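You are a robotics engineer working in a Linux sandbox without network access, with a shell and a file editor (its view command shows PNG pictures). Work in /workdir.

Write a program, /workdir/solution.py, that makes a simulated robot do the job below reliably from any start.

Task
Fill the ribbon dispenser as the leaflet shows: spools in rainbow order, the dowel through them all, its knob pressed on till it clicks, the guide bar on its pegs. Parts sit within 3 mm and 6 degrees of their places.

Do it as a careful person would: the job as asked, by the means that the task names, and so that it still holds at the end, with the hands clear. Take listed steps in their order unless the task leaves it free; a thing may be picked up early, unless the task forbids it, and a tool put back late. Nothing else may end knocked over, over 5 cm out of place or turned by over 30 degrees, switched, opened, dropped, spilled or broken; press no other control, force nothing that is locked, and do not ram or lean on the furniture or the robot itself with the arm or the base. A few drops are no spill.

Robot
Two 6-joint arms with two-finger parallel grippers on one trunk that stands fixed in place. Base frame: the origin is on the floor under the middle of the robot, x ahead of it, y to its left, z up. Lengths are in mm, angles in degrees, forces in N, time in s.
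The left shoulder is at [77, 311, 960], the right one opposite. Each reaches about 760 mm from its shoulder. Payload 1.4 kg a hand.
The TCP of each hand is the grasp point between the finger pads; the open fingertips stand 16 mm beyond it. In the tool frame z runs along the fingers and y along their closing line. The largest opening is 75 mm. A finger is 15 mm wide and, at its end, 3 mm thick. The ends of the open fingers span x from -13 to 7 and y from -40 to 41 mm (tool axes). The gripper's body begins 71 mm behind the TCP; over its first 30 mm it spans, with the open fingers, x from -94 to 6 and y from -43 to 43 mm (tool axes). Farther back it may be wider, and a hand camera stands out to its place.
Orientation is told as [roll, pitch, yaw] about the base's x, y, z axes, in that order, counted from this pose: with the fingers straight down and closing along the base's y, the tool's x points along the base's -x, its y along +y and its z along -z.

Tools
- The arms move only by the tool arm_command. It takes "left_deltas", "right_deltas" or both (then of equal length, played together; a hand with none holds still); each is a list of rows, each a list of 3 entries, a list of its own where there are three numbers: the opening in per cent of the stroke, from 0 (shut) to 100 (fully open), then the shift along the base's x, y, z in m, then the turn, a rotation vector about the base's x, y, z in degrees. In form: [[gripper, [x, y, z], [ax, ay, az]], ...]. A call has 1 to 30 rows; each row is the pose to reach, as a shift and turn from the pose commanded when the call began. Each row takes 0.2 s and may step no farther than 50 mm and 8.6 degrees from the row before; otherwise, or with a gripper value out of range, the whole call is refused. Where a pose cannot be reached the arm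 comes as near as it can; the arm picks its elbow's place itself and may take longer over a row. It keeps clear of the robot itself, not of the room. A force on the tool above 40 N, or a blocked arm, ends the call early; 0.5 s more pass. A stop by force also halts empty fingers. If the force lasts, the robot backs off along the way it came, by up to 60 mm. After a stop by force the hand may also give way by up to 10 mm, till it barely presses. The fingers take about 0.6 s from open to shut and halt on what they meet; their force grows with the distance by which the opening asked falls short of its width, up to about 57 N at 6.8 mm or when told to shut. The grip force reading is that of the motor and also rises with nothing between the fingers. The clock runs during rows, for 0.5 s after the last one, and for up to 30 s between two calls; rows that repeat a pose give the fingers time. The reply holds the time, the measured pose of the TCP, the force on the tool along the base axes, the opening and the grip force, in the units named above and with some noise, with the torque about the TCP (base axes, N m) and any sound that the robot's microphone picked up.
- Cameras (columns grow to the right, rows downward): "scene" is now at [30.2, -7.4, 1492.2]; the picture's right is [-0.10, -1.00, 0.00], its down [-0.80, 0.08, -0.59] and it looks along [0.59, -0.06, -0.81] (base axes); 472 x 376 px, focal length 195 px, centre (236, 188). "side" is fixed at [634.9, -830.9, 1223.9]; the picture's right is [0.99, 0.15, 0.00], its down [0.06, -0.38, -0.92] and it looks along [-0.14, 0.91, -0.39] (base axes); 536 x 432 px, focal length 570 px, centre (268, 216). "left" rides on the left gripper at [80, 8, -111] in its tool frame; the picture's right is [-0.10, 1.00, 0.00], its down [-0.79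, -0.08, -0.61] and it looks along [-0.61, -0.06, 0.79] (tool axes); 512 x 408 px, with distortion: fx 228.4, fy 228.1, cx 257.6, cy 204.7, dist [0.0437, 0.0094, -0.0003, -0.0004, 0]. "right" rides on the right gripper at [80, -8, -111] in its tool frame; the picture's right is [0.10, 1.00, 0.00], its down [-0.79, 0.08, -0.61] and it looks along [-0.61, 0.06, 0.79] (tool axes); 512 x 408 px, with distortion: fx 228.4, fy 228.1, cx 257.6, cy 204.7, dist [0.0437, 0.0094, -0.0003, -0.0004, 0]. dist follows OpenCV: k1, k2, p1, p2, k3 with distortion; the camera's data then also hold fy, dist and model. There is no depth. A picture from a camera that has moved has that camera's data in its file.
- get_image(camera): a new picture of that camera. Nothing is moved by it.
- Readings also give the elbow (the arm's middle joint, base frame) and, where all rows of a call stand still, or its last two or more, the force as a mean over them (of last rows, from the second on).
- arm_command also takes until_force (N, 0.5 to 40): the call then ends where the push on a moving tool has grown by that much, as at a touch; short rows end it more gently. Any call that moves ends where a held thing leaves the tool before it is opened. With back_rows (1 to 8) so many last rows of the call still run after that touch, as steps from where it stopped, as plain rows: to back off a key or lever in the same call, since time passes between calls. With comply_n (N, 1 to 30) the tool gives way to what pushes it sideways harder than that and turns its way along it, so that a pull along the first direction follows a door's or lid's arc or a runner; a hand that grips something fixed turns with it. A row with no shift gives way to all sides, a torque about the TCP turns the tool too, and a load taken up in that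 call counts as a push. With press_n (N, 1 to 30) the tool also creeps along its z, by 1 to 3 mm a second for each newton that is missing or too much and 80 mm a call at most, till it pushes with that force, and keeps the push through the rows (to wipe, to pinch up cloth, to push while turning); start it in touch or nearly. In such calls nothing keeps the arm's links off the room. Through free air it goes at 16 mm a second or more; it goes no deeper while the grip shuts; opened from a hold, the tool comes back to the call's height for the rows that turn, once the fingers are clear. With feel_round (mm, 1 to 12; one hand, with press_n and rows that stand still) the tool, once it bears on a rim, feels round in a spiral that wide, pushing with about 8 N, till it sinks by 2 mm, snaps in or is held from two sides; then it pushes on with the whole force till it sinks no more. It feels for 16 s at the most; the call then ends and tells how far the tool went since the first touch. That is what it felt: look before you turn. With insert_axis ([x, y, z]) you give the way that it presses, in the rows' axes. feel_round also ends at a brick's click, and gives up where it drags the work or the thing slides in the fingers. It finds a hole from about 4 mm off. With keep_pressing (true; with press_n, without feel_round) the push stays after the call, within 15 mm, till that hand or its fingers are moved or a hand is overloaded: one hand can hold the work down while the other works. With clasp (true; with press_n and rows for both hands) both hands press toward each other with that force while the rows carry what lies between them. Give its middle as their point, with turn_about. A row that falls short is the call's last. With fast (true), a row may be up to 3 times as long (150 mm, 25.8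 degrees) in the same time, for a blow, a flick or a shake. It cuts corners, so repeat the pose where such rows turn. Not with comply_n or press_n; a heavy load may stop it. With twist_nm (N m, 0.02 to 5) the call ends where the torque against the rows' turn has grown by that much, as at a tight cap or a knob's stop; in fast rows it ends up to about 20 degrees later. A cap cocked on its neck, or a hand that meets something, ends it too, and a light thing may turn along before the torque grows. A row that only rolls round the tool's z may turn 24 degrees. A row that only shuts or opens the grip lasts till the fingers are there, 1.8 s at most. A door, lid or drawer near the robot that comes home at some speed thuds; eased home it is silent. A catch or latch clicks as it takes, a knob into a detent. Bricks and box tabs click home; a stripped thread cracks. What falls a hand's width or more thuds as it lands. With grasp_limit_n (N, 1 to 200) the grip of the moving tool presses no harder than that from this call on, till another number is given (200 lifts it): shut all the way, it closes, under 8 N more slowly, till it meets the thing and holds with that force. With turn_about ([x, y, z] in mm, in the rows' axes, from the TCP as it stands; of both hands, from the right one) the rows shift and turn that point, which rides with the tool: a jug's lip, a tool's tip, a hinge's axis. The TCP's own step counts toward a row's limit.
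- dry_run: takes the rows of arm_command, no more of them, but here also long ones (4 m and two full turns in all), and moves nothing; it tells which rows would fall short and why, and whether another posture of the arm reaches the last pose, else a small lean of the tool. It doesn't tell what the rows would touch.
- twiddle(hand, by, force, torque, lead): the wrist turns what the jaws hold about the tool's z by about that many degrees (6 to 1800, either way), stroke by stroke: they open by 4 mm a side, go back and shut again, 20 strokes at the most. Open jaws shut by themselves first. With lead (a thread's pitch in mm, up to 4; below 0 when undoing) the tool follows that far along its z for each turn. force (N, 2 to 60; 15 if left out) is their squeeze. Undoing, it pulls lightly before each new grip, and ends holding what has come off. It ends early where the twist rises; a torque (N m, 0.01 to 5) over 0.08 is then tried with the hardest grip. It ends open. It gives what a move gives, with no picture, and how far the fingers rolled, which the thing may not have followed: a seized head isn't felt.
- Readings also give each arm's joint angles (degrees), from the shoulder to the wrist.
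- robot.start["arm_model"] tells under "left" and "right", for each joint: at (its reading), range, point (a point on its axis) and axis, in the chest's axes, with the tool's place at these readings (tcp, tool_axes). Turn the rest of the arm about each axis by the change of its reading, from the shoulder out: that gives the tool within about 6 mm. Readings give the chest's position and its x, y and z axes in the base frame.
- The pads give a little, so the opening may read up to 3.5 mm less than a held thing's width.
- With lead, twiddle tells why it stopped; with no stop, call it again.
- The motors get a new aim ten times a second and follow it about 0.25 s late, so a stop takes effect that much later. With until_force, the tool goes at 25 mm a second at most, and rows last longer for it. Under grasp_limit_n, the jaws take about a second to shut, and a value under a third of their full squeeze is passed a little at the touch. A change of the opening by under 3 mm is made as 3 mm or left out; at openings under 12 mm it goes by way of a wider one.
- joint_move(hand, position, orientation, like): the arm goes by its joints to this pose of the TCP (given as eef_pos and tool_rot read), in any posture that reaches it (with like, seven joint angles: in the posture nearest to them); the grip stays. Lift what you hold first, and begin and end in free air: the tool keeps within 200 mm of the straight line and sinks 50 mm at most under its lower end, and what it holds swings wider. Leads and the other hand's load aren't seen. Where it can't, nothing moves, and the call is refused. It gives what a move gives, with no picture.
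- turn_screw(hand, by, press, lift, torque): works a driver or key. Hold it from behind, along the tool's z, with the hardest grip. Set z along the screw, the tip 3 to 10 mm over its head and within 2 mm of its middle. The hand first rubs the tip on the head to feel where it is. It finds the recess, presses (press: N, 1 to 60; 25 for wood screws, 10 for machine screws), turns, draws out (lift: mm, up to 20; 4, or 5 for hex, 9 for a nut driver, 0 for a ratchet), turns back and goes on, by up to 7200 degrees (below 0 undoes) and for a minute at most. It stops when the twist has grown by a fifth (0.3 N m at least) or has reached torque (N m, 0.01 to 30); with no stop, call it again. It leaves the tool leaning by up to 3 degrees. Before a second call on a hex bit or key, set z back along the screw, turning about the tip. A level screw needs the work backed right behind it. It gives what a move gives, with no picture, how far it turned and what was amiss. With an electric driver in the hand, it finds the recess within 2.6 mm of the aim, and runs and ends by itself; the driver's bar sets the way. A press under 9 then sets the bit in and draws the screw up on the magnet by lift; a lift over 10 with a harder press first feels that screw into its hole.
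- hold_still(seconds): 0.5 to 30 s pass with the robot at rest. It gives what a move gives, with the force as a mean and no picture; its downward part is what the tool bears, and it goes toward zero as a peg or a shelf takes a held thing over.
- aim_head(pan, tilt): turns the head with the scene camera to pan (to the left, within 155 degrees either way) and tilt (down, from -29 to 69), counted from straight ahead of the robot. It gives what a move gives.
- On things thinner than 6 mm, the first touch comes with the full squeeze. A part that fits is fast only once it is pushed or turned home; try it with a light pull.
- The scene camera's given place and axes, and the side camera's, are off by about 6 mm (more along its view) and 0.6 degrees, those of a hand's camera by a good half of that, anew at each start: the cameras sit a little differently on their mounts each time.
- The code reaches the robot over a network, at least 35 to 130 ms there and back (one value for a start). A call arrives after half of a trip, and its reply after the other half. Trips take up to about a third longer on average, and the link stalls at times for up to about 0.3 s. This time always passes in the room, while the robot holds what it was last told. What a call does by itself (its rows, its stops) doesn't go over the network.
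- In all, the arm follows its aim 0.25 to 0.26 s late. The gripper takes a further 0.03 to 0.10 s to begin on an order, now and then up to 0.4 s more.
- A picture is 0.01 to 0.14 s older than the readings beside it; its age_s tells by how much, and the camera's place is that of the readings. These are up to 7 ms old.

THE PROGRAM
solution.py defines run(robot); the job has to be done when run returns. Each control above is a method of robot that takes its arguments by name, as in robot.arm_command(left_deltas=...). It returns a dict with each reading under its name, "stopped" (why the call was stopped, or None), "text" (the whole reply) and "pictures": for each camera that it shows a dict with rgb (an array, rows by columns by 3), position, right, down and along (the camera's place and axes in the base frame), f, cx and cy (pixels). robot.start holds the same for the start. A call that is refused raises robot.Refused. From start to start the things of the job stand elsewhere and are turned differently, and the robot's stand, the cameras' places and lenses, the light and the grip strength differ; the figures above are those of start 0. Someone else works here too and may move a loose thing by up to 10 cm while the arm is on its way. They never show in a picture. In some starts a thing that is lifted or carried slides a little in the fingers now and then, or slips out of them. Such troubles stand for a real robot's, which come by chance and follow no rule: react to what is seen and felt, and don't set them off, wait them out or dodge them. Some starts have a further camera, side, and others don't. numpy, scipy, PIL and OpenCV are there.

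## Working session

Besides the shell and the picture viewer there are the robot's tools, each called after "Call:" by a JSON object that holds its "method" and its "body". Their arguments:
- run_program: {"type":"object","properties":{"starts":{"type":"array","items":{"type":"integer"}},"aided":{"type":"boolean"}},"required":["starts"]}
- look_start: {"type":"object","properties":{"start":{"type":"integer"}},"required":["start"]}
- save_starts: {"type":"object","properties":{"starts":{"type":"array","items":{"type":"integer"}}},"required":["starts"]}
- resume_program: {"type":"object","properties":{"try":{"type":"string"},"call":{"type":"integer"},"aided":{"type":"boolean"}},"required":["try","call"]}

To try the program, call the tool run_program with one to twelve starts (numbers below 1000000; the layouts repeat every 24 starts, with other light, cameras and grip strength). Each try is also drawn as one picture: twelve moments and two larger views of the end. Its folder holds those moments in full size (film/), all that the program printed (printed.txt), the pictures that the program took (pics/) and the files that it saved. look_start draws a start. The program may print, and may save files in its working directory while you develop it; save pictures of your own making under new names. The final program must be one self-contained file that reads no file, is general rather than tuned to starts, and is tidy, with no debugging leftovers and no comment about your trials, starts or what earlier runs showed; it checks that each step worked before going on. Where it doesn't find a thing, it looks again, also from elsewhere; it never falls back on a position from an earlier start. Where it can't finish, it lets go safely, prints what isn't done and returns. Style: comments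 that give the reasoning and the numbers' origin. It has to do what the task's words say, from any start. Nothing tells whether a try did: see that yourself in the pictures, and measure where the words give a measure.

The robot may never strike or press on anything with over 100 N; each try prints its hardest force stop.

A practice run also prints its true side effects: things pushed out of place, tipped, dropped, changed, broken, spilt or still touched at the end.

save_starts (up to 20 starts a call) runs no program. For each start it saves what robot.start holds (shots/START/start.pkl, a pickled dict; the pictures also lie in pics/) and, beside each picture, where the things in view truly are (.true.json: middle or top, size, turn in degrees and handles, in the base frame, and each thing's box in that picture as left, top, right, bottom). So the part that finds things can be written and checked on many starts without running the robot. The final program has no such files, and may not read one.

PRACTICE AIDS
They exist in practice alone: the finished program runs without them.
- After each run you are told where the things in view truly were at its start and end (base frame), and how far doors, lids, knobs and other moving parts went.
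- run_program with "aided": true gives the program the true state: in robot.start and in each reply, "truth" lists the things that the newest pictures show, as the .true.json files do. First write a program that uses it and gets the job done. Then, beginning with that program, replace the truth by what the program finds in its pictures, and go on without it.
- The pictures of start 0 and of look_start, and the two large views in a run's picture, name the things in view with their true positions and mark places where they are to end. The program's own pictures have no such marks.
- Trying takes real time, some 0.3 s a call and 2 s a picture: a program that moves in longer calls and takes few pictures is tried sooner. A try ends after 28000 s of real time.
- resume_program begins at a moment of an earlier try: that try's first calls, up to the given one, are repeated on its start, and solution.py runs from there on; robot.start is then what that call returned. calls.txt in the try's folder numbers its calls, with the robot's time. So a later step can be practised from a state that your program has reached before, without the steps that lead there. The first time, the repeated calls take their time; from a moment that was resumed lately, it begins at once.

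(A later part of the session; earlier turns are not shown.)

```bash
cd /workdir; cat s/f_room.py; cat s/b_shapes.py
```

```text
# ----------------------------------------------------------------------------------------- room

ARM_RADIUS = 45.0
# The robot keeps clear of itself by a coarser model. It refuses rows that bring the arms' middle lines within
# 130 mm, such a line within some 75 of a finger and 114 of a camera, or the grippers within some 35.
ARM_BERTH = 65.0
MARGINS = {'platform': 5, 'left': 35, 'right': 35}
# An idle hand waits in front of its own shoulder, well above the table.
PARKED = {hand: joints_at(hand, moved(FINGERS_DOWN, [230, 335 * side, 1020])) for hand, side in SIDE.items()}


def arm_balls(hand, q):
    """Balls along the upper arm and along the forearm, which starts 60 mm beside the elbow."""
    moves, levels = links(hand, q), [(1, 20, (80, 145, 210, 264)), (2, -40, (285, 360, 435, 509)), (3, -40, [583])]
    return np.stack([apply(moves[..., link, :, :], FOOT[hand] + [x, 0, z])
                     for link, x, heights in levels for z in heights], -2)


def platform_gap(hand, q, opening):
    """The robot refuses rows that bring a gripper within some 6 mm of the platform, going by the readings."""
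    balls = gripper_balls(opening)
    return (PLATFORM.distance(apply(tool_at(hand, q), balls[:, :3]), 90) - balls[:, 3]).min(-1) - 6


def paced(hand, path, mm=38.0, degrees=7.0):
    """Rows along a finely sampled path, evenly fast but for a soft start and end. Near the stretch the shoulder and
    elbow turn far for a short way, and from 4 degrees a row they set the arm swinging by a centimetre and more."""
    poses = tool_at(hand, path)
    steps = np.max([norm(np.diff(poses[:, :3, 3], axis=0)) / mm, norm(turn_of(inv(poses[:-1]) @ poses[1:])) / degrees,
                    np.abs(np.diff(path[:, 1:3], axis=0)).max(1) / max(mm / 6, 2.4)], 0)
    along = np.r_[0, np.cumsum(steps + 1e-9)]
    count = int(np.ceil(along[-1] + 2)) if along[-1] > 1 else 1
    pace = np.minimum(np.minimum(np.arange(count) + 1, count - np.arange(count)), 3)
    return np.transpose([np.interp(along[-1] * np.cumsum(pace) / pace.sum(), along, joint) for joint in path.T])


class Room:
    """What the hands may not touch, and ways around it."""

    def __init__(self, world):
        self.world = world
        # The room's walls, the leaflet and other people's things have no model. The arms keep to the convex
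        # space around what is surely free: where the hands began, the robot's platform, the space in front
        # of it well above the table, and the space around the parts.
        began = [apply(world.tool(hand), gripper_balls(STROKE)[:, :3]) for hand in SIDE]
        front = [(x, y, z) for x, z in ((-90, TABLE_Z), (480, TABLE_Z + 190)) for y in (-380, 380)]
        self.free, self.walls, self.admitted = np.vstack([*began, front]), None, {}
        self.ground = np.zeros((0, 2))  # where parts have stood; the table between them is known to be there
        self.widen(PLATFORM.corners, 0, 0)

    def widen(self, points, low=50, high=80):
        """The space widens upward, as the leaflet leans back; but a wall may stand 90 mm from a part."""
        ring = turns(Z, range(0, 360, 45))[:, :3, 0]
        more = [(points[:, None] + radius * ring + up * Z).reshape(-1, 3) for radius, up in ((low, -20), (high, 70))]
        corners = np.vstack([self.free, *more])
        hull = ConvexHull(np.vstack([corners, corners * [1, 1, 0] + 2000 * Z]))
        self.free, self.walls = hull.points[hull.vertices], np.unique(hull.equations.round(4), axis=0)

    def supposing(self, name, state):
        """This room with an arm at other readings, or with a part at another pose on the table."""
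        room = copy.copy(self)
        room.world, room.admitted = self.world.fork(), dict(self.admitted)
        if name in SIDE:
            room.world.q[name] = state
        else:
            room.world.put(name, 'table', state, spread(1, 1))
            room.admit(name)
        return room

    def admit(self, name):
        """There is room around a part, and for the dowel and the knob to come at the cradle's ends."""
        T, corners = self.world.pose(name), SHAPES[name].corners
        if norm(T[:3, 3] - self.admitted.get(name, 0)) > 15:
            self.admitted[name] = T[:3, 3]
            box = list(itertools.product(*zip(corners.min(0), corners.max(0))))
            self.widen(apply(T, box + [(340, 11, 37), (200, 50, 37), (-230, 50, 37)] * (name == 'cradle')))
            self.ground = np.vstack([self.ground, apply(T, box)[:, :2]])

    def inland(self, points):
        """How far points lie within the known part of the table."""
        borders = ConvexHull(self.ground).equations
        return -(points[..., :2] @ borders[:, :2].T + borders[:, 2]).max(-1)

    def spacing(self, name, T, ignore=()):
        """How far a part would be from the other things on the table, at each of a stack of poses."""
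        points, own = apply(T, SHAPES[name].skin[::2]), (name, *SIDE, *ignore)
        return np.min([shape.distance(apply(inv(place), points), 80).min(-1)
                       for key, (shape, place) in self.world.scene().items()
                       if key not in own and self.world.carrier(key) not in own], 0)

    def balls(self, T, opening, load):
        """Centres and radii that cover a gripper and its load, given as (name, pose in the tool's frame)."""
        balls = gripper_balls(opening)
        if load:
            corners = apply(load[1], SHAPES[load[0]].skin)
            balls = np.vstack([balls, np.c_[corners, np.zeros(len(corners))]])
        return apply(T, balls[:, :3]), balls[:, 3]

    def held(self, hand):
        name = self.world.load(hand)
        return name and (name, self.world.between(hand, name))

    def clearance(self, hand, T, opening, load=None, ignore=(), enough=30.0):
        """The least distance from anything, for each of a stack of tool poses; told up to `enough`."""
        world, other = self.world, OTHER[hand]
        centres, radii = self.balls(T, opening, load)
        outer = np.flatnonzero(radii + (np.arange(len(radii)) % 11 == 0))  # the big balls and a sample of the points
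        arm = arm_balls(hand, joints_at(hand, T))
        gaps = [centres[..., 2] - radii - TABLE_Z]
        for middles, radius in ((centres[:, outer], radii[outer]), (arm[:, 3::2], ARM_RADIUS)):
            gaps.append(20 - radius - (middles @ self.walls[:, :3].T + self.walls[:, 3]).max(-1))
        low, high = (centres - radii[:, None]).min(1) - enough, (centres + radii[:, None]).max(1) + enough
        for name, (shape, place) in world.scene().items():
            corners = apply(place, shape.corners)
            margin = MARGINS.get(name, 0)
            near = ((low < corners.max(0) + margin) & (high > corners.min(0) - margin)).all(1)
            if near.any() and name not in (hand, *ignore) and world.carrier(name) not in (hand, *ignore):
                gaps.append(np.full((len(T), 1), enough))
                gap = shape.distance(apply(inv(place), centres[near]), enough + radii + margin) - radii
                gaps[-1][near, 0] = gap.min(1) - margin
        near = (PLATFORM.distance(centres[:, outer], 90) - radii[outer]).min(1) < 45
        if near.any():
            gaps.append(np.full((len(T), 1), enough))
            gaps[-1][near, 0] = platform_gap(hand, world.readings_for(hand, T[near]), opening)
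        # Where an arm reaches across, its elbow comes down to the edge of the platform.
        gaps.append(PLATFORM.distance(arm, enough + ARM_BERTH) - ARM_BERTH)
        if other not in ignore:
            theirs, sizes = self.balls(world.tool(other), world.opening[other], None)
            gaps += [norm(arm - centre) - 1.5 * size - 75
                     for i, (centre, size) in enumerate(zip(theirs, sizes)) if size or i % 11 == 0]
            for centre in arm_balls(other, world.q[other]):
                gaps += [norm(centres[:, outer] - centre) - 1.5 * radii[outer] - 75, norm(arm - centre) - 2 * ARM_BERTH]
        return np.minimum(np.min([gap.min(-1) for gap in gaps], 0), enough)

    def clearance_at(self, hand, q, ignore=()):
        return self.clearance(hand, self.world.tool(hand, q=q), self.world.opening[hand], self.held(hand), ignore)

    def route(self, hand, goal):
        """A path to the readings `goal`: straight in the joints, or by way of higher places, or of such that
        a random search finds."""
        world, start = self.world, self.world.q[hand]
        ends = self.clearance_at(hand, np.array([start, goal]))

        def raised(q, by):
            T = world.tool(hand, q=q)
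            inward = unit(FOOT[hand] - T[:3, 3]) * [by / 3, by / 3, 0]
            return np.clip(world.readings_for(hand, moved(T, by * Z + inward)), LOW, HIGH)

        def rated(first, last, via=None):
            stops = np.array([start, first, (first + last) / 2 if via is None else via, last, goal])
            path = np.vstack([np.linspace(a, b, int(np.abs(b - a).max() / 2) + 2) for a, b in zip(stops, stops[1:])])
            # A path needs 20 mm of room, but near its ends no more than they have.
            places = tool_at(hand, path)[:, :3, 3]
            need = np.minimum(20, np.min([ends[i] - 2 + 0.3 * norm(places - places[i]) for i in (0, -1)], 0))
            lack = np.maximum(need - self.clearance_at(hand, path), 0)
            return lack.max() + 0.05 * lack.sum(), lack.max(), stops, path

        best = rated(start, goal)
        lifts = [(30, 30), (70, 0), (0, 70), (70, 70), (140, 140), (30, 30), (100, 100)]
        for i in range(150):
            if best[1] <= i / 25:
                break
            if i < len(lifts):
                trial = rated(raised(start, lifts[i][0]), raised(goal, lifts[i][1]), PARKED[hand] if i > 4 else None)
            else:
                change = world.random.normal(0, world.random.choice([4, 10, 25]), (3, 6))
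                change *= world.random.random((3, 1)) < 0.6
                trial = rated(*np.clip(best[2][[1, 3, 2]] + change, LOW, HIGH))
            best = min(best, trial, key=lambda rating: rating[0])
        if best[1] > 12:
            raise Failed(f'the {hand} hand has no free way')
        return paced(hand, best[3])

    def views(self, hand, target, near, far):
        """Postures in which the target stands in the part of the picture that the fingers leave clear."""
        world, count = self.world, 12000
        aside = world.random.uniform([-0.5, -0.35, 1], [-0.1, 0.35, 1], (count, 3))
        sight = LENS[hand][:3, 3] + unit(aside) * world.random.uniform(near, far, (count, 1))
        T = pose(Rotation.random(count, world.random).as_matrix(), target) @ shift(-sight)
        T = T[(T[:, 2, 2] < 0.1) & (leeway(joints_at(hand, T)) > 3)]
        q = world.readings_for(hand, T)
        return q[leeway(q) > 3][:500]


# --------------------------------------------------------------------------------------- shapes
# A paint is known by its chroma (see chroma()), which shade and highlights change little.

RAINBOW = ['red', 'orange', 'yellow', 'green', 'blue', 'purple']
PAINTS = {'table': (0.1, 0.025), 'white': (0.035, 0), 'paper': (0, 0.005), 'hole': (0.04, 0), 'black': (0.04, 0),
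          'wood': (0.2, 0.025), 'teak': (0.26, -0.03), 'beech': (0.185, 0.035), 'teal': (-0.23, 0.245),
          'pink': (0.19, -0.275), 'red': (0.38, -0.32), 'orange': (0.41, -0.1), 'yellow': (0.37, 0.175),
          'green': (0.07, 0.38), 'blue': (-0.28, -0.1), 'purple': (-0.08, -0.245)}
PAINT = {name: i for i, name in enumerate(PAINTS)}
CHROMA = np.array(list(PAINTS.values()))


class Solid:
    """A convex body: what lies behind some planes and, if it has a round, within a cylinder."""

    def __init__(self, paint, planes, corners, round_=None):
        self.paint, self.planes, self.round = PAINT[paint], planes, round_
        self.middle = corners.mean(0)
        self.size = norm(corners - self.middle).max()

    def depth(self, eye, rays):
        """How far each ray goes before it enters; infinite where it misses."""
        slope = rays @ self.planes[:, :3].T
        at = -(self.planes[:, :3] @ eye + self.planes[:, 3]) / np.where(slope == 0, 1e-12, slope)
        enter, leave = np.where(slope < 0, at, -np.inf).max(1), np.where(slope >= 0, at, np.inf).min(1)
        if self.round:
            across, centre, radius = self.round
            start, way = (eye - centre) * across, rays * across
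            square = (way ** 2).sum(1) + 1e-12
            nearest = -(way @ start) / square
            half = np.sqrt(np.maximum(nearest ** 2 - (start @ start - radius ** 2) / square, 0))
            enter, leave = np.maximum(enter, nearest - half), np.minimum(leave, nearest + half)
        return np.where((enter < leave) & (enter > 0), enter, np.inf)

    def distance(self, points):
        """Negative inside; beyond a corner it tells less than the true distance, which is the safe side."""
        distance = (points @ self.planes[:, :3].T + self.planes[:, 3]).max(-1)
        if self.round:
            across, centre, radius = self.round
            distance = np.maximum(distance, norm((points - centre) * across) - radius)
        return distance


class Shape:
    """Solids, and points every 3 mm on the edges that a picture may show."""

    def __init__(self):
        self.solids = []
        self.edges = np.zeros((0, 4, 3))  # point, direction, the normals of the two faces
        self.spines = np.zeros((0, 7))  # point on a cylinder's axis, the axis, the radius
        self.corners = np.zeros((0, 3))

    def skin(self):
        """Points on the surface, one in each cube of 7 mm."""
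        sides = [self.spines[:, :3] + self.spines[:, 6:] * np.cross(self.spines[:, 3:6], way) for way in (Y, -Y, Z, -Z)]
        points = np.vstack([self.edges[:, 0], *sides])
        points = points[self.distance(points) > -0.1]
        return points[np.unique(points // 7, axis=0, return_index=True)[1]]

    def hull(self, paint, corners):
        corners = np.array(corners, float)
        hull = ConvexHull(corners)
        self.solids.append(Solid(paint, np.unique(hull.equations.round(6), axis=0), corners))
        self.corners = np.vstack([self.corners, corners])
        for i, k in np.ndindex(hull.neighbors.shape):
            j = hull.neighbors[i, k]
            one, two = hull.equations[[i, j], :3]
            if i < j and one @ two < 0.99:
                a, b = corners[np.delete(hull.simplices[i], k)]
                self.add_edges([(a + (b - a) * t, unit(b - a), one, two) for t in self.spaced(norm(b - a))])
        return self

    def box(self, paint, x, y, z):
        return self.hull(paint, list(itertools.product(x, y, z)))

    def cylinder(self, paint, radius, ends, centre=(0, 0, 0), axis=X):
        centre, across = np.array(centre, float), np.roll(axis, 1)
        outward = turns(axis, 360 * self.spaced(max(2 * np.pi * radius, 36)))[:, :3, :3] @ across
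        low, high = sorted(ends)
        rims = np.vstack([centre + radius * outward + end * axis for end in (low, high)])
        planes = np.array([[*axis, -high - centre @ axis], [*-axis, low + centre @ axis]])
        self.solids.append(Solid(paint, planes, rims, (1 - axis, centre, radius)))
        self.corners = np.vstack([self.corners, rims[::2]])
        for end, face in ((low, -axis), (high, axis)):
            self.add_edges([(centre + radius * out + end * axis, np.cross(axis, out), out, face) for out in outward])
        if high - low > 3:
            spine = [[*centre + (low + (high - low) * t) * axis, *axis, radius] for t in self.spaced(high - low)]
            self.spines = np.vstack([self.spines, spine])
        return self

    def trough(self, paint, half_length, inner, outer, middle, floor):
        """Two rails along x whose slopes run from the inner (y, z) up to the outer one."""
        for side in (-1, 1):
            profile = [inner, outer, (inner[0], floor), (outer[0], floor)]
            self.hull(paint, [(x, middle + side * y, z) for x in (-half_length, half_length) for y, z in profile])
        return self

    def add_edges(self, edges):
        self.edges = np.concatenate([self.edges, edges])

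    @staticmethod
    def spaced(length):
        count = max(1, round(length / 3))
        return (np.arange(count) + 0.5) / count

    def outline(self, eye):
        """Points and directions on the edges that face an eye, and on the cylinders' silhouettes."""
        facing = (self.edges[:, 2:] * unit(eye - self.edges[:, :1])).sum(-1).max(1) > 0.03
        centre, axis, radius = np.split(self.spines, [3, 6], axis=1)
        sight = eye - centre
        sight -= axis * (sight * axis).sum(1, keepdims=True)
        cos = np.minimum(radius / (norm(sight)[:, None] + 1e-9), 1)
        near, aside = centre + radius * cos * unit(sight), radius * np.sqrt(1 - cos ** 2) * np.cross(axis, unit(sight))
        return (np.vstack([self.edges[facing, 0], near + aside, near - aside]),
                np.vstack([self.edges[facing, 1], axis, axis]))

    def distance(self, points, within=40.0):
        """Each point's distance from the shape, or `within` where it is more than that."""
        result = np.zeros(points.shape[:-1]) + within
        low, high = self.corners.min(0), self.corners.max(0)
        near = (np.abs(points - (low + high) / 2) - (high - low) / 2).max(-1) < within
        if near.any():
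            points = points[near]
            result[near] = np.min([result[near]] + [solid.distance(points) for solid in self.solids], 0)
        return result


def cast(eye, rays, scene):
    """The depth, paint and owner's name of what each ray meets; scene maps names to (shape, pose)."""
    depth = (TABLE_Z - eye[2]) / np.minimum(rays[:, 2], -1e-3)
    paint, owner = np.zeros(len(rays), int), np.full(len(rays), 'table', object)
    mean = unit(rays.mean(0))
    spread = angle(rays, mean).max()
    for name, (shape, T) in scene.items():
        start, ways = apply(inv(T), eye), rays @ T[:3, :3]
        for solid in shape.solids:
            sight = solid.middle - start
            far = norm(sight)
            if far > solid.size and angle(sight, mean @ T[:3, :3]) > spread + np.degrees(np.arcsin(solid.size / far)):
                continue
            near = np.flatnonzero(far ** 2 - (ways @ sight) ** 2 < solid.size ** 2)
            reached = solid.depth(start, ways[near])
            first = reached < depth[near]
            depth[near[first]], paint[near[first]], owner[near[first]] = reached[first], solid.paint, name
    return depth, paint, owner


# The kit's sizes were measured in close pictures from many sides. The cradle's frame lies on the
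# table under its middle; x runs along the dowel to the viewer's right, y away from the pegs.
# Spools, dowel and knob have their axes along x; the dowel's origin is the middle of its head,
# and the knob's hole opens toward +x.
BORE = np.array([0, 11, 37.2])  # the line through the holes of the cradle's two end plates
PLATE = (82, 92)  # inner and outer face of an end plate
DOWEL_TIP = -206.0


def cradle_shape():
    shape = Shape().box('white', (-92, 92), (-45, 45), (0, 8)).trough('wood', 82, (9.9, 9.8), (22.8, 20), 11, 8)
    for side in (-1, 1):
        faces = side * np.array(PLATE)
        shape.box('white', faces, (-19, 41), (8, BORE[2])).cylinder('white', 30, faces, BORE)
        shape.cylinder('hole', 5.5, faces + side * np.array([-0.05, 0.05]), BORE)
        shape.cylinder('wood', 3, (8, 17.7), (70 * side, -35, 0), Z)
    for x in range(-56, 57, 28):
        ridge = [(-2, 8), (2, 8), (2, 26.2), (0, 28.6), (-2, 26.2)]
        shape.hull('wood', [(x + dx, y, z) for y in (-9, 31) for dx, z in ridge])
    return shape


def spool_shape(colour):
    shape = Shape().cylinder(colour, 26, (-9.55, 9.55))
    for side in (-1, 1):
        shape.cylinder('white', 27, (side * 9.55, side * 11.1))
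        for layer, (paint, radius) in enumerate([(colour, 20.65), ('white', 12.1), (colour, 7.1)], 1):
            shape.cylinder(paint, radius, (side * 11.1, side * (11.1 + 0.02 * layer)))
    return shape


def head_shape():
    """The knob and the dowel's head: 22 across, 20 long, with broken edges."""
    return Shape().cylinder('teal', 11, (-9, 9)).cylinder('teal', 10, (-9.9, 9.9))


def bar_shape():
    shape = Shape().box('pink', (-92, 92), (-8, 8), (-10, 10))
    for x in range(-70, 71, 28):
        shape.box('paper', (x - 9.1, x + 9.1), (-5.1, 5.1), (9.98, 10.05))
    return shape


def rest_shape():
    """The dowel's rest, in the frame of the dowel that lies on it."""
    shape = Shape().box('teak', (-166, -36), (-16, 16), (-19, -14))
    for x, side in itertools.product((-161, -41), (-1, 1)):
        profile = [(0, -14), (16, -14), (16, 2.6), (8, 2.6), (0, -5.4)]
        shape.hull('teak', [(x + dx, side * y, z) for dx in (-5, 5) for y, z in profile])
    return shape


SHAPES = {'cradle': cradle_shape(), **{colour: spool_shape(colour) for colour in RAINBOW}, 'bar': bar_shape(),
          'dowel': head_shape().cylinder('beech', 5, (-194, -9.9)).cylinder('beech', 4, (DOWEL_TIP, -194)),
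          'knob': head_shape()}
# What a part first lies in, in that part's frame: a spool's share of its holder, the dowel's rest.
HOLDER = Shape().box('wood', (-26, 26), (-26, 26), (-34, -31)).trough('wood', 26, (6.8, -31), (22.4, -16), 0, -32)
BEDS = {**{colour: HOLDER for colour in RAINBOW}, 'dowel': rest_shape()}
PLATFORM = Shape().box('black', (-90, 162), (-440, 440), (797, 860))  # the slab that carries the arms

# Where the leaflet puts each part, in the cradle's frame. A spool lies 0.8 mm below the plates' holes.
HOMES = {**{colour: shift(BORE + [28 * i - 70, 0, -0.8]) for i, colour in enumerate(RAINBOW)},
         'dowel': shift(BORE + 102 * X), 'knob': shift(BORE - 102 * X), 'bar': shift([0, -35, 18])}

# A finger is a wedge on a long root. At each z of the tool: its back edge, its front edge (x) and its thickness.
# The root is hidden from the cameras; its corner is where a leaning hand first touches the table.
FINGER = np.array([[16, -7, 2, 2.0], [9, -13, 6.5, 3], [0, -19.5, 6.5, 4.5], [-20, -32, 6.5, 9], [-46, -52, 6.5, 21],
                   [-55, -95, 6.5, 21], [-68, -95, 6.5, 21]])
# Its outline as the hand's own camera sees it: x, y beyond the inner face, z.
FINGER_OUTLINE = np.array([[-44.2, 0, -40], [-31.6, 0, -20], [-19.3, 0, 0], [-10.3, 0, 10], [-7, 0.3, 15.6],
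                           [2, 1.2, 18.3], [6.5, 1.7, 10], [6.5, 3.2, 0], [6.5, 7.7, -20], [6.5, 19.7, -46]])
STROKE = 75.0


@functools.lru_cache(maxsize=100)
def gripper_shape(opening):
    shape = Shape().box('black', (-94, 8), (-45, 45), (-101, -68)).cylinder('black', 32, (-200, -101), (-44, 0, 0), Z)
    for side, levels in itertools.product((-1, 1), zip(FINGER, FINGER[1:])):
        shape.hull('black', [(x, side * (opening / 2 + y), z) for z, back, front, thick in levels
                             for x in (back, front) for y in (0, thick)])
    return shape.box('black', (-20, 98), (-22, 22), (-150, -112))


@functools.lru_cache(maxsize=100)
def gripper_balls(opening):
    """Points with radii (the fourth column) that cover the gripper, closest at the fingertips."""
    balls = []
    for z in (16, 12, 8, 3, -3, -10, -20, -32, -46, -55):
        back, front, thick = (np.interp(-z, -FINGER[:, 0], FINGER[:, i]) for i in (1, 2, 3))
        for x in np.linspace(back, front, 3 if z > 5 else 4):
            balls += [(x, side * (opening / 2 + y), z, 0) for side in (-1, 1) for y in (0, thick)]
    balls += [(x, y, -80, 16) for x in (-80, -56, -32, -8) for y in (-30, 0, 30)]
    # The body's corners and back edges, with room for a degree or two.
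    balls += itertools.product([5], (-42, 42), (-72, -100), [5])
    balls += itertools.product([-92], range(-42, 43, 21), (-58, -79, -100), [5])
    balls += [(-44, 0, z, 40) for z in (-115, -166)] + [(x, 0, -135, 10) for x in (10, 35, 60)]
    return np.array(balls + [(86, 0, -122, 28)])
```

```bash
cd /workdir; cat s/h_hands.py
```

```text
# ---------------------------------------------------------------------------------------- hands

# Places on the table within the arms' reach, for keeping track of a search.
SPOTS = np.array([(x, y, TABLE_Z + 20.0) for x in range(0, 800, 30) for y in range(-600, 900, 30)
                  if x > 170 or abs(y) > 450])
# The way out of the cradle for each kind of part, and how far along it the part is free.
EXITS = {'spool': (Z, 58), 'dowel': (X, 202), 'knob': (-X, 15), 'bar': (Z, 13)}


def course(start, legs):
    """Rows on straight legs. A leg is its number of rows and the values at its end."""
    ends = [np.array(end, float) for _, end in [(0, start), *legs]]
    return np.concatenate([np.linspace(a, b, rows + 1)[1:] for (rows, _), a, b in zip(legs, ends, ends[1:])])


def row(by=0 * Z, spin=0 * Z, push=0 * Z):
    return np.hstack([by, spin, push])


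class Hands:
    """Moving, looking, gripping and letting go."""

    def __init__(self, robot):
        self.rig = Rig(robot)
        self.world = self.rig.world
        self.room = Room(self.world)
        self.planner = Planner(self.room)
        self.unseen = np.ones(len(SPOTS))
        self.seen = set()  # the parts that the last picture showed

    # Moving.

    def check_grips(self):
        for hand in SIDE:
            if (load := self.world.load(hand)) and self.world.opening[hand] < 3:
                self.world.lose(load)
                raise Failed(f'the {load} slipped out of the {hand} hand')

    def go(self, hand, path, give=7.0):
        """Follows a path. The arm yields some 5 mm for each newton, so if it comes to rest
        more than `give` mm short, it has met something."""
        give += 12 * (self.rig.adrift[hand] == 3)
        for rows in (path, path[-1:]):
            stopped = self.rig.follow(hand, rows)
            self.check_grips()
            if stopped:
                raise Failed(f'the {hand} hand was stopped ({stopped})')
            short = norm((tool_at(hand, path[-1]) - tool_at(hand, self.world.q[hand]))[:3, 3])
            if short < give:
                return
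        self.rig.relax(hand)
        raise Failed(f'the {hand} hand was held up {short:.0f} mm short')

    def path_through(self, hand, poses):
        """The readings for poses that begin at the present one. The joints' slack follows their way."""
        way = self.world.way[hand]
        last = self.rig.ways(hand, self.world.readings_for(hand, poses, way))[-1]
        path = self.world.readings_for(hand, poses, np.linspace(way, last, len(poses)))
        if leeway(path).min() < min(leeway(path[0]), 0) - 1:
            raise Failed(f'the {hand} hand is at the end of its reach')
        return path

    def slide(self, hand, T, step=12.0, give=7.0):
        """Straight to a pose, by so many mm a row."""
        self.go(hand, paced(hand, self.path_through(hand, line(self.world.tool(hand), T, 12)), step, step / 3), give)

    def engagement(self, hand):
        """How deep the hand's load is in the cradle, on the dowel or on the pegs; 0 if it is free."""
        name = self.world.load(hand)
        if not name:
            return 0
        (axis, free), off = EXITS[kind(name)], (self.world.between('cradle', name) - HOMES[name])[:3, 3]
        return max(free - off @ axis, 0) if norm(np.cross(off, axis)) < 20 else 0

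    def free_hands(self):
        return [hand for hand in SIDE if not self.engagement(hand)]

    def withdraw(self, hand):
        """Takes the load back the way it came."""
        world, depth = self.world, self.engagement(hand)
        if depth:
            axis = world.pose('cradle')[:3, :3] @ EXITS[kind(world.load(hand))][0]
            self.slide(hand, moved(world.tool(hand), (depth + 10) * axis), 6, 15)

    def travel(self, hand, q):
        if np.abs(q - self.world.q[hand]).max() > 1.5:
            self.withdraw(hand)
            self.go(hand, self.room.route(hand, q), 12)
            # Near the stretch, or twice its friction's band off its aim, the arm may still be swinging.
            if q[2] < 50 or np.abs(q - self.world.q[hand])[:3].max() > 0.8:
                self.rig.rest([hand])

    def come(self, hand, T):
        """To a pose, by whatever way is free."""
        q = self.world.readings_for(hand, T)
        if leeway(q) < -1:
            raise Failed(f'the {hand} hand is at the end of its reach')
        self.travel(hand, q)

    def park(self, hand):
        self.travel(hand, PARKED[hand])

    def trim(self, hand, T, points, within):
        """Brings points of the tool's frame to where the pose T puts them, to within so many mm.
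        Where a shake makes it worse, the hand touches something."""
        world, bias, before = self.world, 0, np.inf
        for _ in range(5):
            off = norm(apply(world.tool(hand), points) - apply(T, points)).max()
            if off < within or off > max(before, 2 * within):
                return
            q = world.readings_for(hand, T)
            self.rig.shake(hand, q + bias)
            bias, before = np.clip(bias + 0.5 * (q - world.q[hand]), -0.3, 0.3), off

    def feel(self, hand, zero, point, rows):
        """Moves the load in touch with the work. A row is a shift from the tool's pose `zero`, a turn about a point
        of the load, and that point's push, all in the cradle's axes. A hand that holds the dowel pushes against it."""
        world, other, axes = self.world, OTHER[hand], self.world.pose('cradle')[:3, :3]
        point, rows = apply(world.between(hand, world.load(hand)), point), rows[[*range(len(rows)), -1]]
        frame, forces = pose(axes, apply(zero, point)), rows[:, 6:] @ axes.T
        pushes = {hand: (self.path_through(hand, frame @ twist(rows[:, :6]) @ inv(frame) @ zero), point, forces)}
        if world.load(other) == 'dowel':
            pushes[other] = np.tile(world.q[other], (len(rows), 1)), world.between(other, 'dowel')[:3, 3], -forces
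        self.rig.press(pushes)
        self.check_grips()

    def feel_through(self, hand, zero, point, legs):
        """The same on straight legs from where the hand is."""
        here = (self.world.tool(hand) - zero)[:3, 3] @ self.world.pose('cradle')[:3, :3]
        self.feel(hand, zero, point, course(row(here), legs))

    def rub(self, hand, touching, point, push, stroke, asides):
        """Draws a point of the load to and fro over a hole under a light push, each stroke so many mm aside.
        At the tool's pose `touching` it would just enter."""
        side = unit(np.cross(push, stroke))
        ends = [end * (-1) ** i * stroke + aside * side for i, aside in enumerate(asides) for end in (-1, 1)]
        legs = [(count, row(end, push=push)) for count, end in zip([4, 6, 1, 6, 1, 6], ends)]
        self.feel_through(hand, touching, point, legs + [(3, row(push=push))])

    def hook(self, hand, touching, point, push, drag):
        """Puts the load's hole over a pin that it fits closely. Tilted, the hole's rim is drawn onto the pin,
        catches there and centres itself from up to 3 mm aside; then the load is set straight.
        The friction on the pin is about as great as the push, and has to be pulled against."""
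        world, ahead = self.world, unit(push)
        frame = pose(world.pose('cradle')[:3, :3], apply(touching @ world.between(hand, world.load(hand)), point))
        tilts = np.outer([15, 12, 9, 6], np.cross(ahead, drag))
        room = leeway(world.readings_for(hand, frame @ turn(tilts, -4 * ahead) @ inv(frame) @ touching))
        tilt = tilts[np.argmax(np.minimum(room, 2))]
        poised, landed = row(-4 * ahead - 3.5 * drag, tilt), row(-3.5 * drag, tilt, push)
        caught = row(ahead + 4 * drag, tilt, push + drag)
        straight = row(2 * ahead + 2 * drag, push=1.25 * push + 0.3 * drag)
        legs = [(5, poised), (4, landed), (1, landed), (9, caught), (2, caught), (7, straight)]
        self.feel_through(hand, touching, point, legs)

    # Looking.

    def study(self, picture, wanted=()):
        world = self.world
        self.seen = seen = world.study(picture, wanted)
        if sum(world.carrier(name) == 'cradle' for name in seen) > 2:  # the spools in it tell where it is
            seen.add('cradle')
            world.misses['cradle'] = 0
        if 'cradle' in seen and world.carrier('dowel') == 'cradle':  # and it tells where the hidden dowel is
            seen.add('dowel')
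        for name in seen:
            if world.carrier(name) == 'table':
                self.room.admit(name)
        spots = apply(inv(world.camera(picture.hand)), SPOTS)
        self.unseen *= 1 - 0.7 * (picture.sees(spots) & (norm(spots) < 550))
        return seen

    def look(self, hand, *wanted):
        """Takes a picture, and tells whether it shows all that is wanted."""
        return set(wanted) <= self.study(self.rig.picture(hand), wanted)

    def in_view(self, hand, q, points):
        """For each posture and point: is the point in the clear part of the picture, and how far is it?"""
        sights = apply(inv(self.world.tool(hand, q=q)), points) - LENS[hand][:3, 3]
        slopes = sights[..., :2] / np.maximum(sights[..., 2:], 1)
        return (slopes[..., 0] < 0) & (slopes[..., 0] > -0.62) & (np.abs(slopes[..., 1]) < 0.9), norm(sights)

    def search(self, names):
        """Looks over the table till the parts are found: first around where they were, or near the others.
        Every second look follows up a glimpse, if there is one, from nearer by."""
        world = self.world
        self.unseen[:] = np.maximum(self.unseen, 0.5 * any(name in world.parts for name in names))

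        def around(places, mm):
            return np.exp(-0.5 * (norm(SPOTS[:, None, :2] - np.array(places)[:, :2]).min(1) / mm) ** 2)

        for looks in range(16):
            missing = [name for name in names if not world.knows(name)]
            if not missing:
                return
            lost = [name for name in missing if name in world.parts]
            glimpses = [world.glimpses.pop(name) for name in missing if name in world.glimpses and looks % 2]
            if glimpses:
                self.survey(around(glimpses, 25) + 1e-9, 240, 320, missing if looks > 7 else lost)
            else:
                hints = [world.pose(name)[:3, 3] for name in lost or world.parts] or [(450, 100)]
                weights = self.unseen ** 2 * (around(hints, 70 + 15 * looks if lost else 170) + 0.002)
                self.survey(weights, 260, 420, missing if looks > 7 else lost)
        missing = [name for name in names if not world.knows(name)]
        if missing:
            raise Failed('not found: ' + ', '.join(missing))

    def survey(self, weights, near, far, wanted):
        """Takes the picture that shows most of the weighted spots from so many mm away."""
        world, options = self.world, []
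        targets = world.random.choice(SPOTS, 4, p=weights / weights.sum())
        for hand, target in itertools.product(self.free_hands(), targets):
            q = self.room.views(hand, target, near, far)
            q = q[self.room.clearance_at(hand, q) > 25] if len(q) else q
            if len(q):
                T = world.tool(hand, q=q)
                clear, distance = self.in_view(hand, q, SPOTS)
                # Steep views part the spools of a row best. The unknown is kept 110 mm below the gripper.
                steep = np.clip((T[:, 2, 3:] - TABLE_Z + 100) / distance - 0.45, 0, 0.35)
                centres, radii = self.room.balls(T, STROKE, self.room.held(hand))
                high = (centres[..., 2] - radii).min(1) > TABLE_Z + 110
                gain = (clear * (distance < 1.25 * far) * steep) @ weights * high
                gain *= (0.4 if world.load(hand) else 1) / (1 + norm(q - world.q[hand]) / 300)
                options.append((gain.max(), hand, q[gain.argmax()]))
        gain, hand, q = max(options, key=lambda option: option[0], default=(0, None, None))
        if gain > 0:
            self.travel(hand, q)
            self.look(hand, *wanted)

    def viewpoint(self, hand, groups, near, liking, busy=()):
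        """The posture with the freest sight of some groups of points, and its worth, to which liking(q, rays)
        adds. It keeps clear of the other arm's coming postures, `busy`."""
        world, other, points = self.world, OTHER[hand], np.vstack(groups)
        rooms = [self.room] + [self.room.supposing(other, posture) for posture in busy]
        scene = {name: entry for name, entry in world.scene().items() if name != hand}

        def best_of(q, count):
            eyes = apply(world.tool(hand, q=q), LENS[hand][:3, 3])
            clear, distance = self.in_view(hand, q, points)
            for i, point in enumerate(points):
                rays, arm = unit(eyes - point), arm_balls(other, world.q[other]) - point
                reach = np.clip(rays @ arm.T, 0, distance[:, i, None])
                clear[:, i] &= cast(point + 4 * rays.mean(0), rays, scene)[0] > distance[:, i] - 10
                clear[:, i] &= norm(reach[..., None] * rays[:, None] - arm).min(1) > ARM_RADIUS
            ends = np.cumsum([len(group) for group in groups[:-1]], dtype=int)
            shares = [group.mean(1) for group in np.split(clear, ends, 1)]
            # From under 35 degrees the parts stand against things that have no model, not against the mat.
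            rays = unit(points.mean(0) - eyes)
            worth = np.mean(shares, 0) + 0.5 * np.min(shares, 0) - np.abs(distance.mean(1) - near) / 500
            worth += liking(q, rays) - 5 * np.maximum(rays[:, 2] + 0.57, 0) - 0.3 * np.maximum(3 - leeway(q), 0)
            rated = np.full(len(q), -np.inf)  # clearance is slow to reckon, so only for those that may still win
            for some in np.array_split(np.argsort(-worth), len(q) // 60 + 1):
                if worth[some[0]] > rated.max():
                    lacks = [np.maximum(24 - room.clearance_at(hand, q[some]), 0) for room in rooms]
                    rated[some] = worth[some] - 0.1 * sum(lacks)
            order = np.argsort(-rated)[:count]
            return q[order], rated[order]

        views = self.room.views(hand, points.mean(0), near - 30, near + 170)
        q, worth = best_of(np.vstack([world.q[hand], PARKED[hand], views]), 8)
        for degrees in (8, 4):
            q, worth = best_of(np.vstack([q, q.repeat(40, 0) + world.random.normal(0, degrees, (40 * len(q), 6))]), 5)
        return q[0], worth[0]

    def inspect(self, name, hand=None, like=None, way=0.4 * Z):
        """Looks closely at a part, if possible from a posture like the given one, and along a direction
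        whose length tells how much that matters. Returns the hand that saw it, if one did."""
        world, options = self.world, []
        points = np.array([world.pose(name)[:3, 3]]) + (45 * Z if name == 'cradle' else 0)
        for hand in [hand] if hand else self.free_hands():
            near = world.q[hand] if like is None else like
            q, worth = self.viewpoint(hand, [points], 220, lambda q, rays: np.abs(rays @ way) - norm(q - near) / 200)
            options.append((worth - 0.4 * bool(world.load(hand)), hand, q))
        _, hand, q = max(options, key=lambda option: option[0])
        self.travel(hand, q)
        return self.look(hand, name) and hand

    def examine_knob(self):
        """The knob's outline is much the same however it lies. So it is looked at from above and,
        unless it plainly stands on its hole, from two sides."""
        world, scores = self.world, 0.1 * (np.arange(len(KNOB_LIES)) == 0)
        for way in (Z, X, Y):
            hand = self.inspect('knob', way=4 * way)
            self.confirm('knob', hand)
            worlds, fits = zip(*(world.try_knob(self.rig.pictures[hand], lie) for lie in KNOB_LIES))
            scores = scores + fits
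            world.become(worlds[scores.argmax()])
            if scores[0] > scores[1:].max() + 0.2:
                return

    def examine_bar(self):
        """A look from the side tells which way the labels of a fallen bar face."""
        hand = self.inspect('bar', way=4 * np.cross(Z, self.world.pose('bar')[:3, 0]))
        self.confirm('bar', hand and self.world.discover(self.rig.pictures[hand], 'bar', range(len(LIES['bar']))))

    def locate(self, name):
        """Makes sure of a part that was missed: by a closer look, or else by a search."""
        world = self.world
        if world.misses[name] == 1 and world.carrier(name) not in SIDE and not self.inspect(name):
            world.lose(name)
        self.search([name])

    def approach(self, hand, name, goal, helped=False):
        """To the pose goal(), which depends on a part, and a look at that part, if need be with the other hand's
        help. If the arm's errors there are still unsure by over 4 mm, it first looks from further off."""
        world, planned = self.world, goal()
        q = world.readings_for(hand, planned)
        if np.trace(world.doubt(lambda x: inv(world.tool(hand, x, q)) @ world.pose(name, x))) > 4 ** 2:
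            self.confirm(name, self.inspect(name, hand, q))
            self.expect(name, planned, goal(), 40, 20)
        self.come(hand, goal())
        self.confirm(name, self.look(hand, name) or helped and self.inspect(name, OTHER[hand]))

    def confirm(self, name, seen):
        if not seen:
            self.world.misses[name] += 1
            raise Failed(f'the {name} was not seen where it was expected')

    @staticmethod
    def expect(name, planned, found, mm, degrees):
        if not alike(planned, found, mm, degrees):
            raise Failed(f'the {name} lies otherwise than planned')

    # Gripping.

    def close_on(self, hand, name, width, grasp, ease):
        """Grips a part; `grasp` is the tool's pose in the part's frame, planned with this ease."""
        world, rig = self.world, self.rig

        def goal(back=50):
            return world.pose(name) @ grasp @ shift(-back * Z)

        def gap(opening):
            poses = np.array([goal(back) for back in (0, 20, 50)])
            return self.room.clearance(hand, poses, opening, None, [name], 6.0).min()

        openings = [min(width + extra, STROKE) for extra in (22, 16, 12, 9, 6)]
        rig.grip[hand] = max(openings, key=lambda opening: min(gap(opening), (opening - width) / 2))
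        self.approach(hand, name, goal)
        try:
            for back in (22, 0):
                self.expect(name, world.tool(hand), goal(back + 25), 15, 10)
                if gap(width + 6) < -3 - ease:
                    raise Failed(f'the fingers have no room at the {name}')
                self.slide(hand, goal(back))
                if back:
                    self.look(hand, name)
            self.trim(hand, goal(0), np.zeros((1, 3)), 3)
            if abs(rig.set_grip(hand, 0) - width + 1.5) > 3.5:
                raise Failed(f'the fingers shut to {world.opening[hand]:.0f} mm on the {name}')
        except Failed:
            world.nudge(name, 5, 8)
            self.let_go(hand, rig.grip[hand] or width + 8)
            raise

    def hold(self, hand, name):
        """From now on the part rides on the hand. The pads have centred it and turned it parallel to them."""
        world = self.world
        place = world.between(hand, name)
        if name == 'bar':
            face = place[:3, np.abs(place[1, :3]).argmax()]
            across = np.cross(face, Y) * np.sign(face[1])
        else:
            across = np.cross(place[:3, 0], place[:3, 0] * [1, 0, 1])
        pinch = apply(place, (inv(place)[:3, 3] @ X) * X)
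        place = shift(pinch * [1, 0, 1]) @ turn(np.degrees(across)) @ shift(-pinch) @ place
        from_pinch = np.vstack([lever(place[:3, 3] - pinch * [1, 0, 1]), np.eye(6)[3:]])
        covariance = from_pinch @ spread([1.5, 0.3, 1.5], [0.6, 2, 0.6]) @ from_pinch.T
        world.put(name, hand, world.tool(hand) @ place, along(place, covariance))

    def get_clear(self, hand, first):
        """Moves by a short first leg, which frees the hand, and then on by 33 mm: in the same direction
        if there is room and reach for that, else up and aside."""
        world, start = self.world, self.world.tool(hand)
        free = moved(start, first)
        onward = [33 * unit(first), 33 * Z, *(33 * Z + 30 * turns(Z, range(0, 360, 45))[:, :3, 0])]

        def ease(way):
            q = world.readings_for(hand, way[4:])
            return min(self.room.clearance_at(hand, q).min(), leeway(q).min(), 2)

        way = max((np.vstack([line(start, free, 3), line(free, moved(free, by), 8)]) for by in onward), key=ease)
        self.go(hand, paced(hand, self.path_through(hand, way), 12, 4), 9)

    def let_go(self, hand, opening):
        self.rig.set_grip(hand, opening)
        self.get_clear(hand, -15 * self.world.tool(hand)[:3, 2])

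    def release(self, hand, name, wider):
        """Lets a part go by opening so many mm, and makes sure that it is there: from elsewhere if it is hidden."""
        self.let_go(hand, self.world.opening[hand] + wider)
        self.confirm(name, self.look(hand, name) or self.inspect(name))

    def fetch(self, name, putters, berths=()):
        """Takes a part, if possible so that one of the putters can put it in, or else out of the way of the
        cradle's `berths`. Returns the hand."""
        self.locate(name)
        if name == 'knob':
            self.examine_knob()
        elif name == 'bar' and self.world.pose(name)[2, 2] < 0.9:
            self.examine_bar()
        for ease in EASES:
            rating, hand, width, grasp = self.planner.best_grasp(name, putters, ease, berths)
            if rating > -np.inf:
                break
        else:
            self.world.misses[name] = 1
            raise Failed(f'no grasp for the {name}')
        self.park(OTHER[hand])
        self.close_on(hand, name, width, grasp, ease)
        self.hold(hand, name)
        self.get_clear(hand, 12 * Z)
        return hand

    def set_down(self, hand, putters=tuple(SIDE), berths=()):
        """Puts the load down for a while."""
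        world, name = self.world, self.world.load(hand)
        self.withdraw(hand)
        self.look(hand, name)
        place = self.planner.resting_place(hand, putters, berths)

        def goal(up):
            return moved(self.planner.letting_go(hand, place), up * Z)

        if OTHER[hand] in self.free_hands():
            self.park(OTHER[hand])
        self.come(hand, goal(45))
        self.look(hand, name)
        self.slide(hand, goal(12))
        self.slide(hand, goal(-1), 4, 12)
        aside, tilt = (world.pose(name) - place)[:3, 3] * [1, 1, 0], 1 if name in BEDS else 0.2
        world.put(name, 'table', moved(place, aside), along(place, spread([3, 3, 0.5], [tilt, tilt, 4])))
        self.release(hand, name, 8)

    def lower(self, hand):
        """Where no good place for the load is found, it is let go on whatever lies below it."""
        world, name = self.world, self.world.load(hand)
        if not self.engagement(hand):
            height = apply(world.pose(name), SHAPES[name].corners)[:, 2].min() - TABLE_Z
            with contextlib.suppress(Failed):
                self.slide(hand, moved(world.tool(hand), -height * Z), 8)
        world.lose(name)
        self.let_go(hand, world.opening[hand] + 8)
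```

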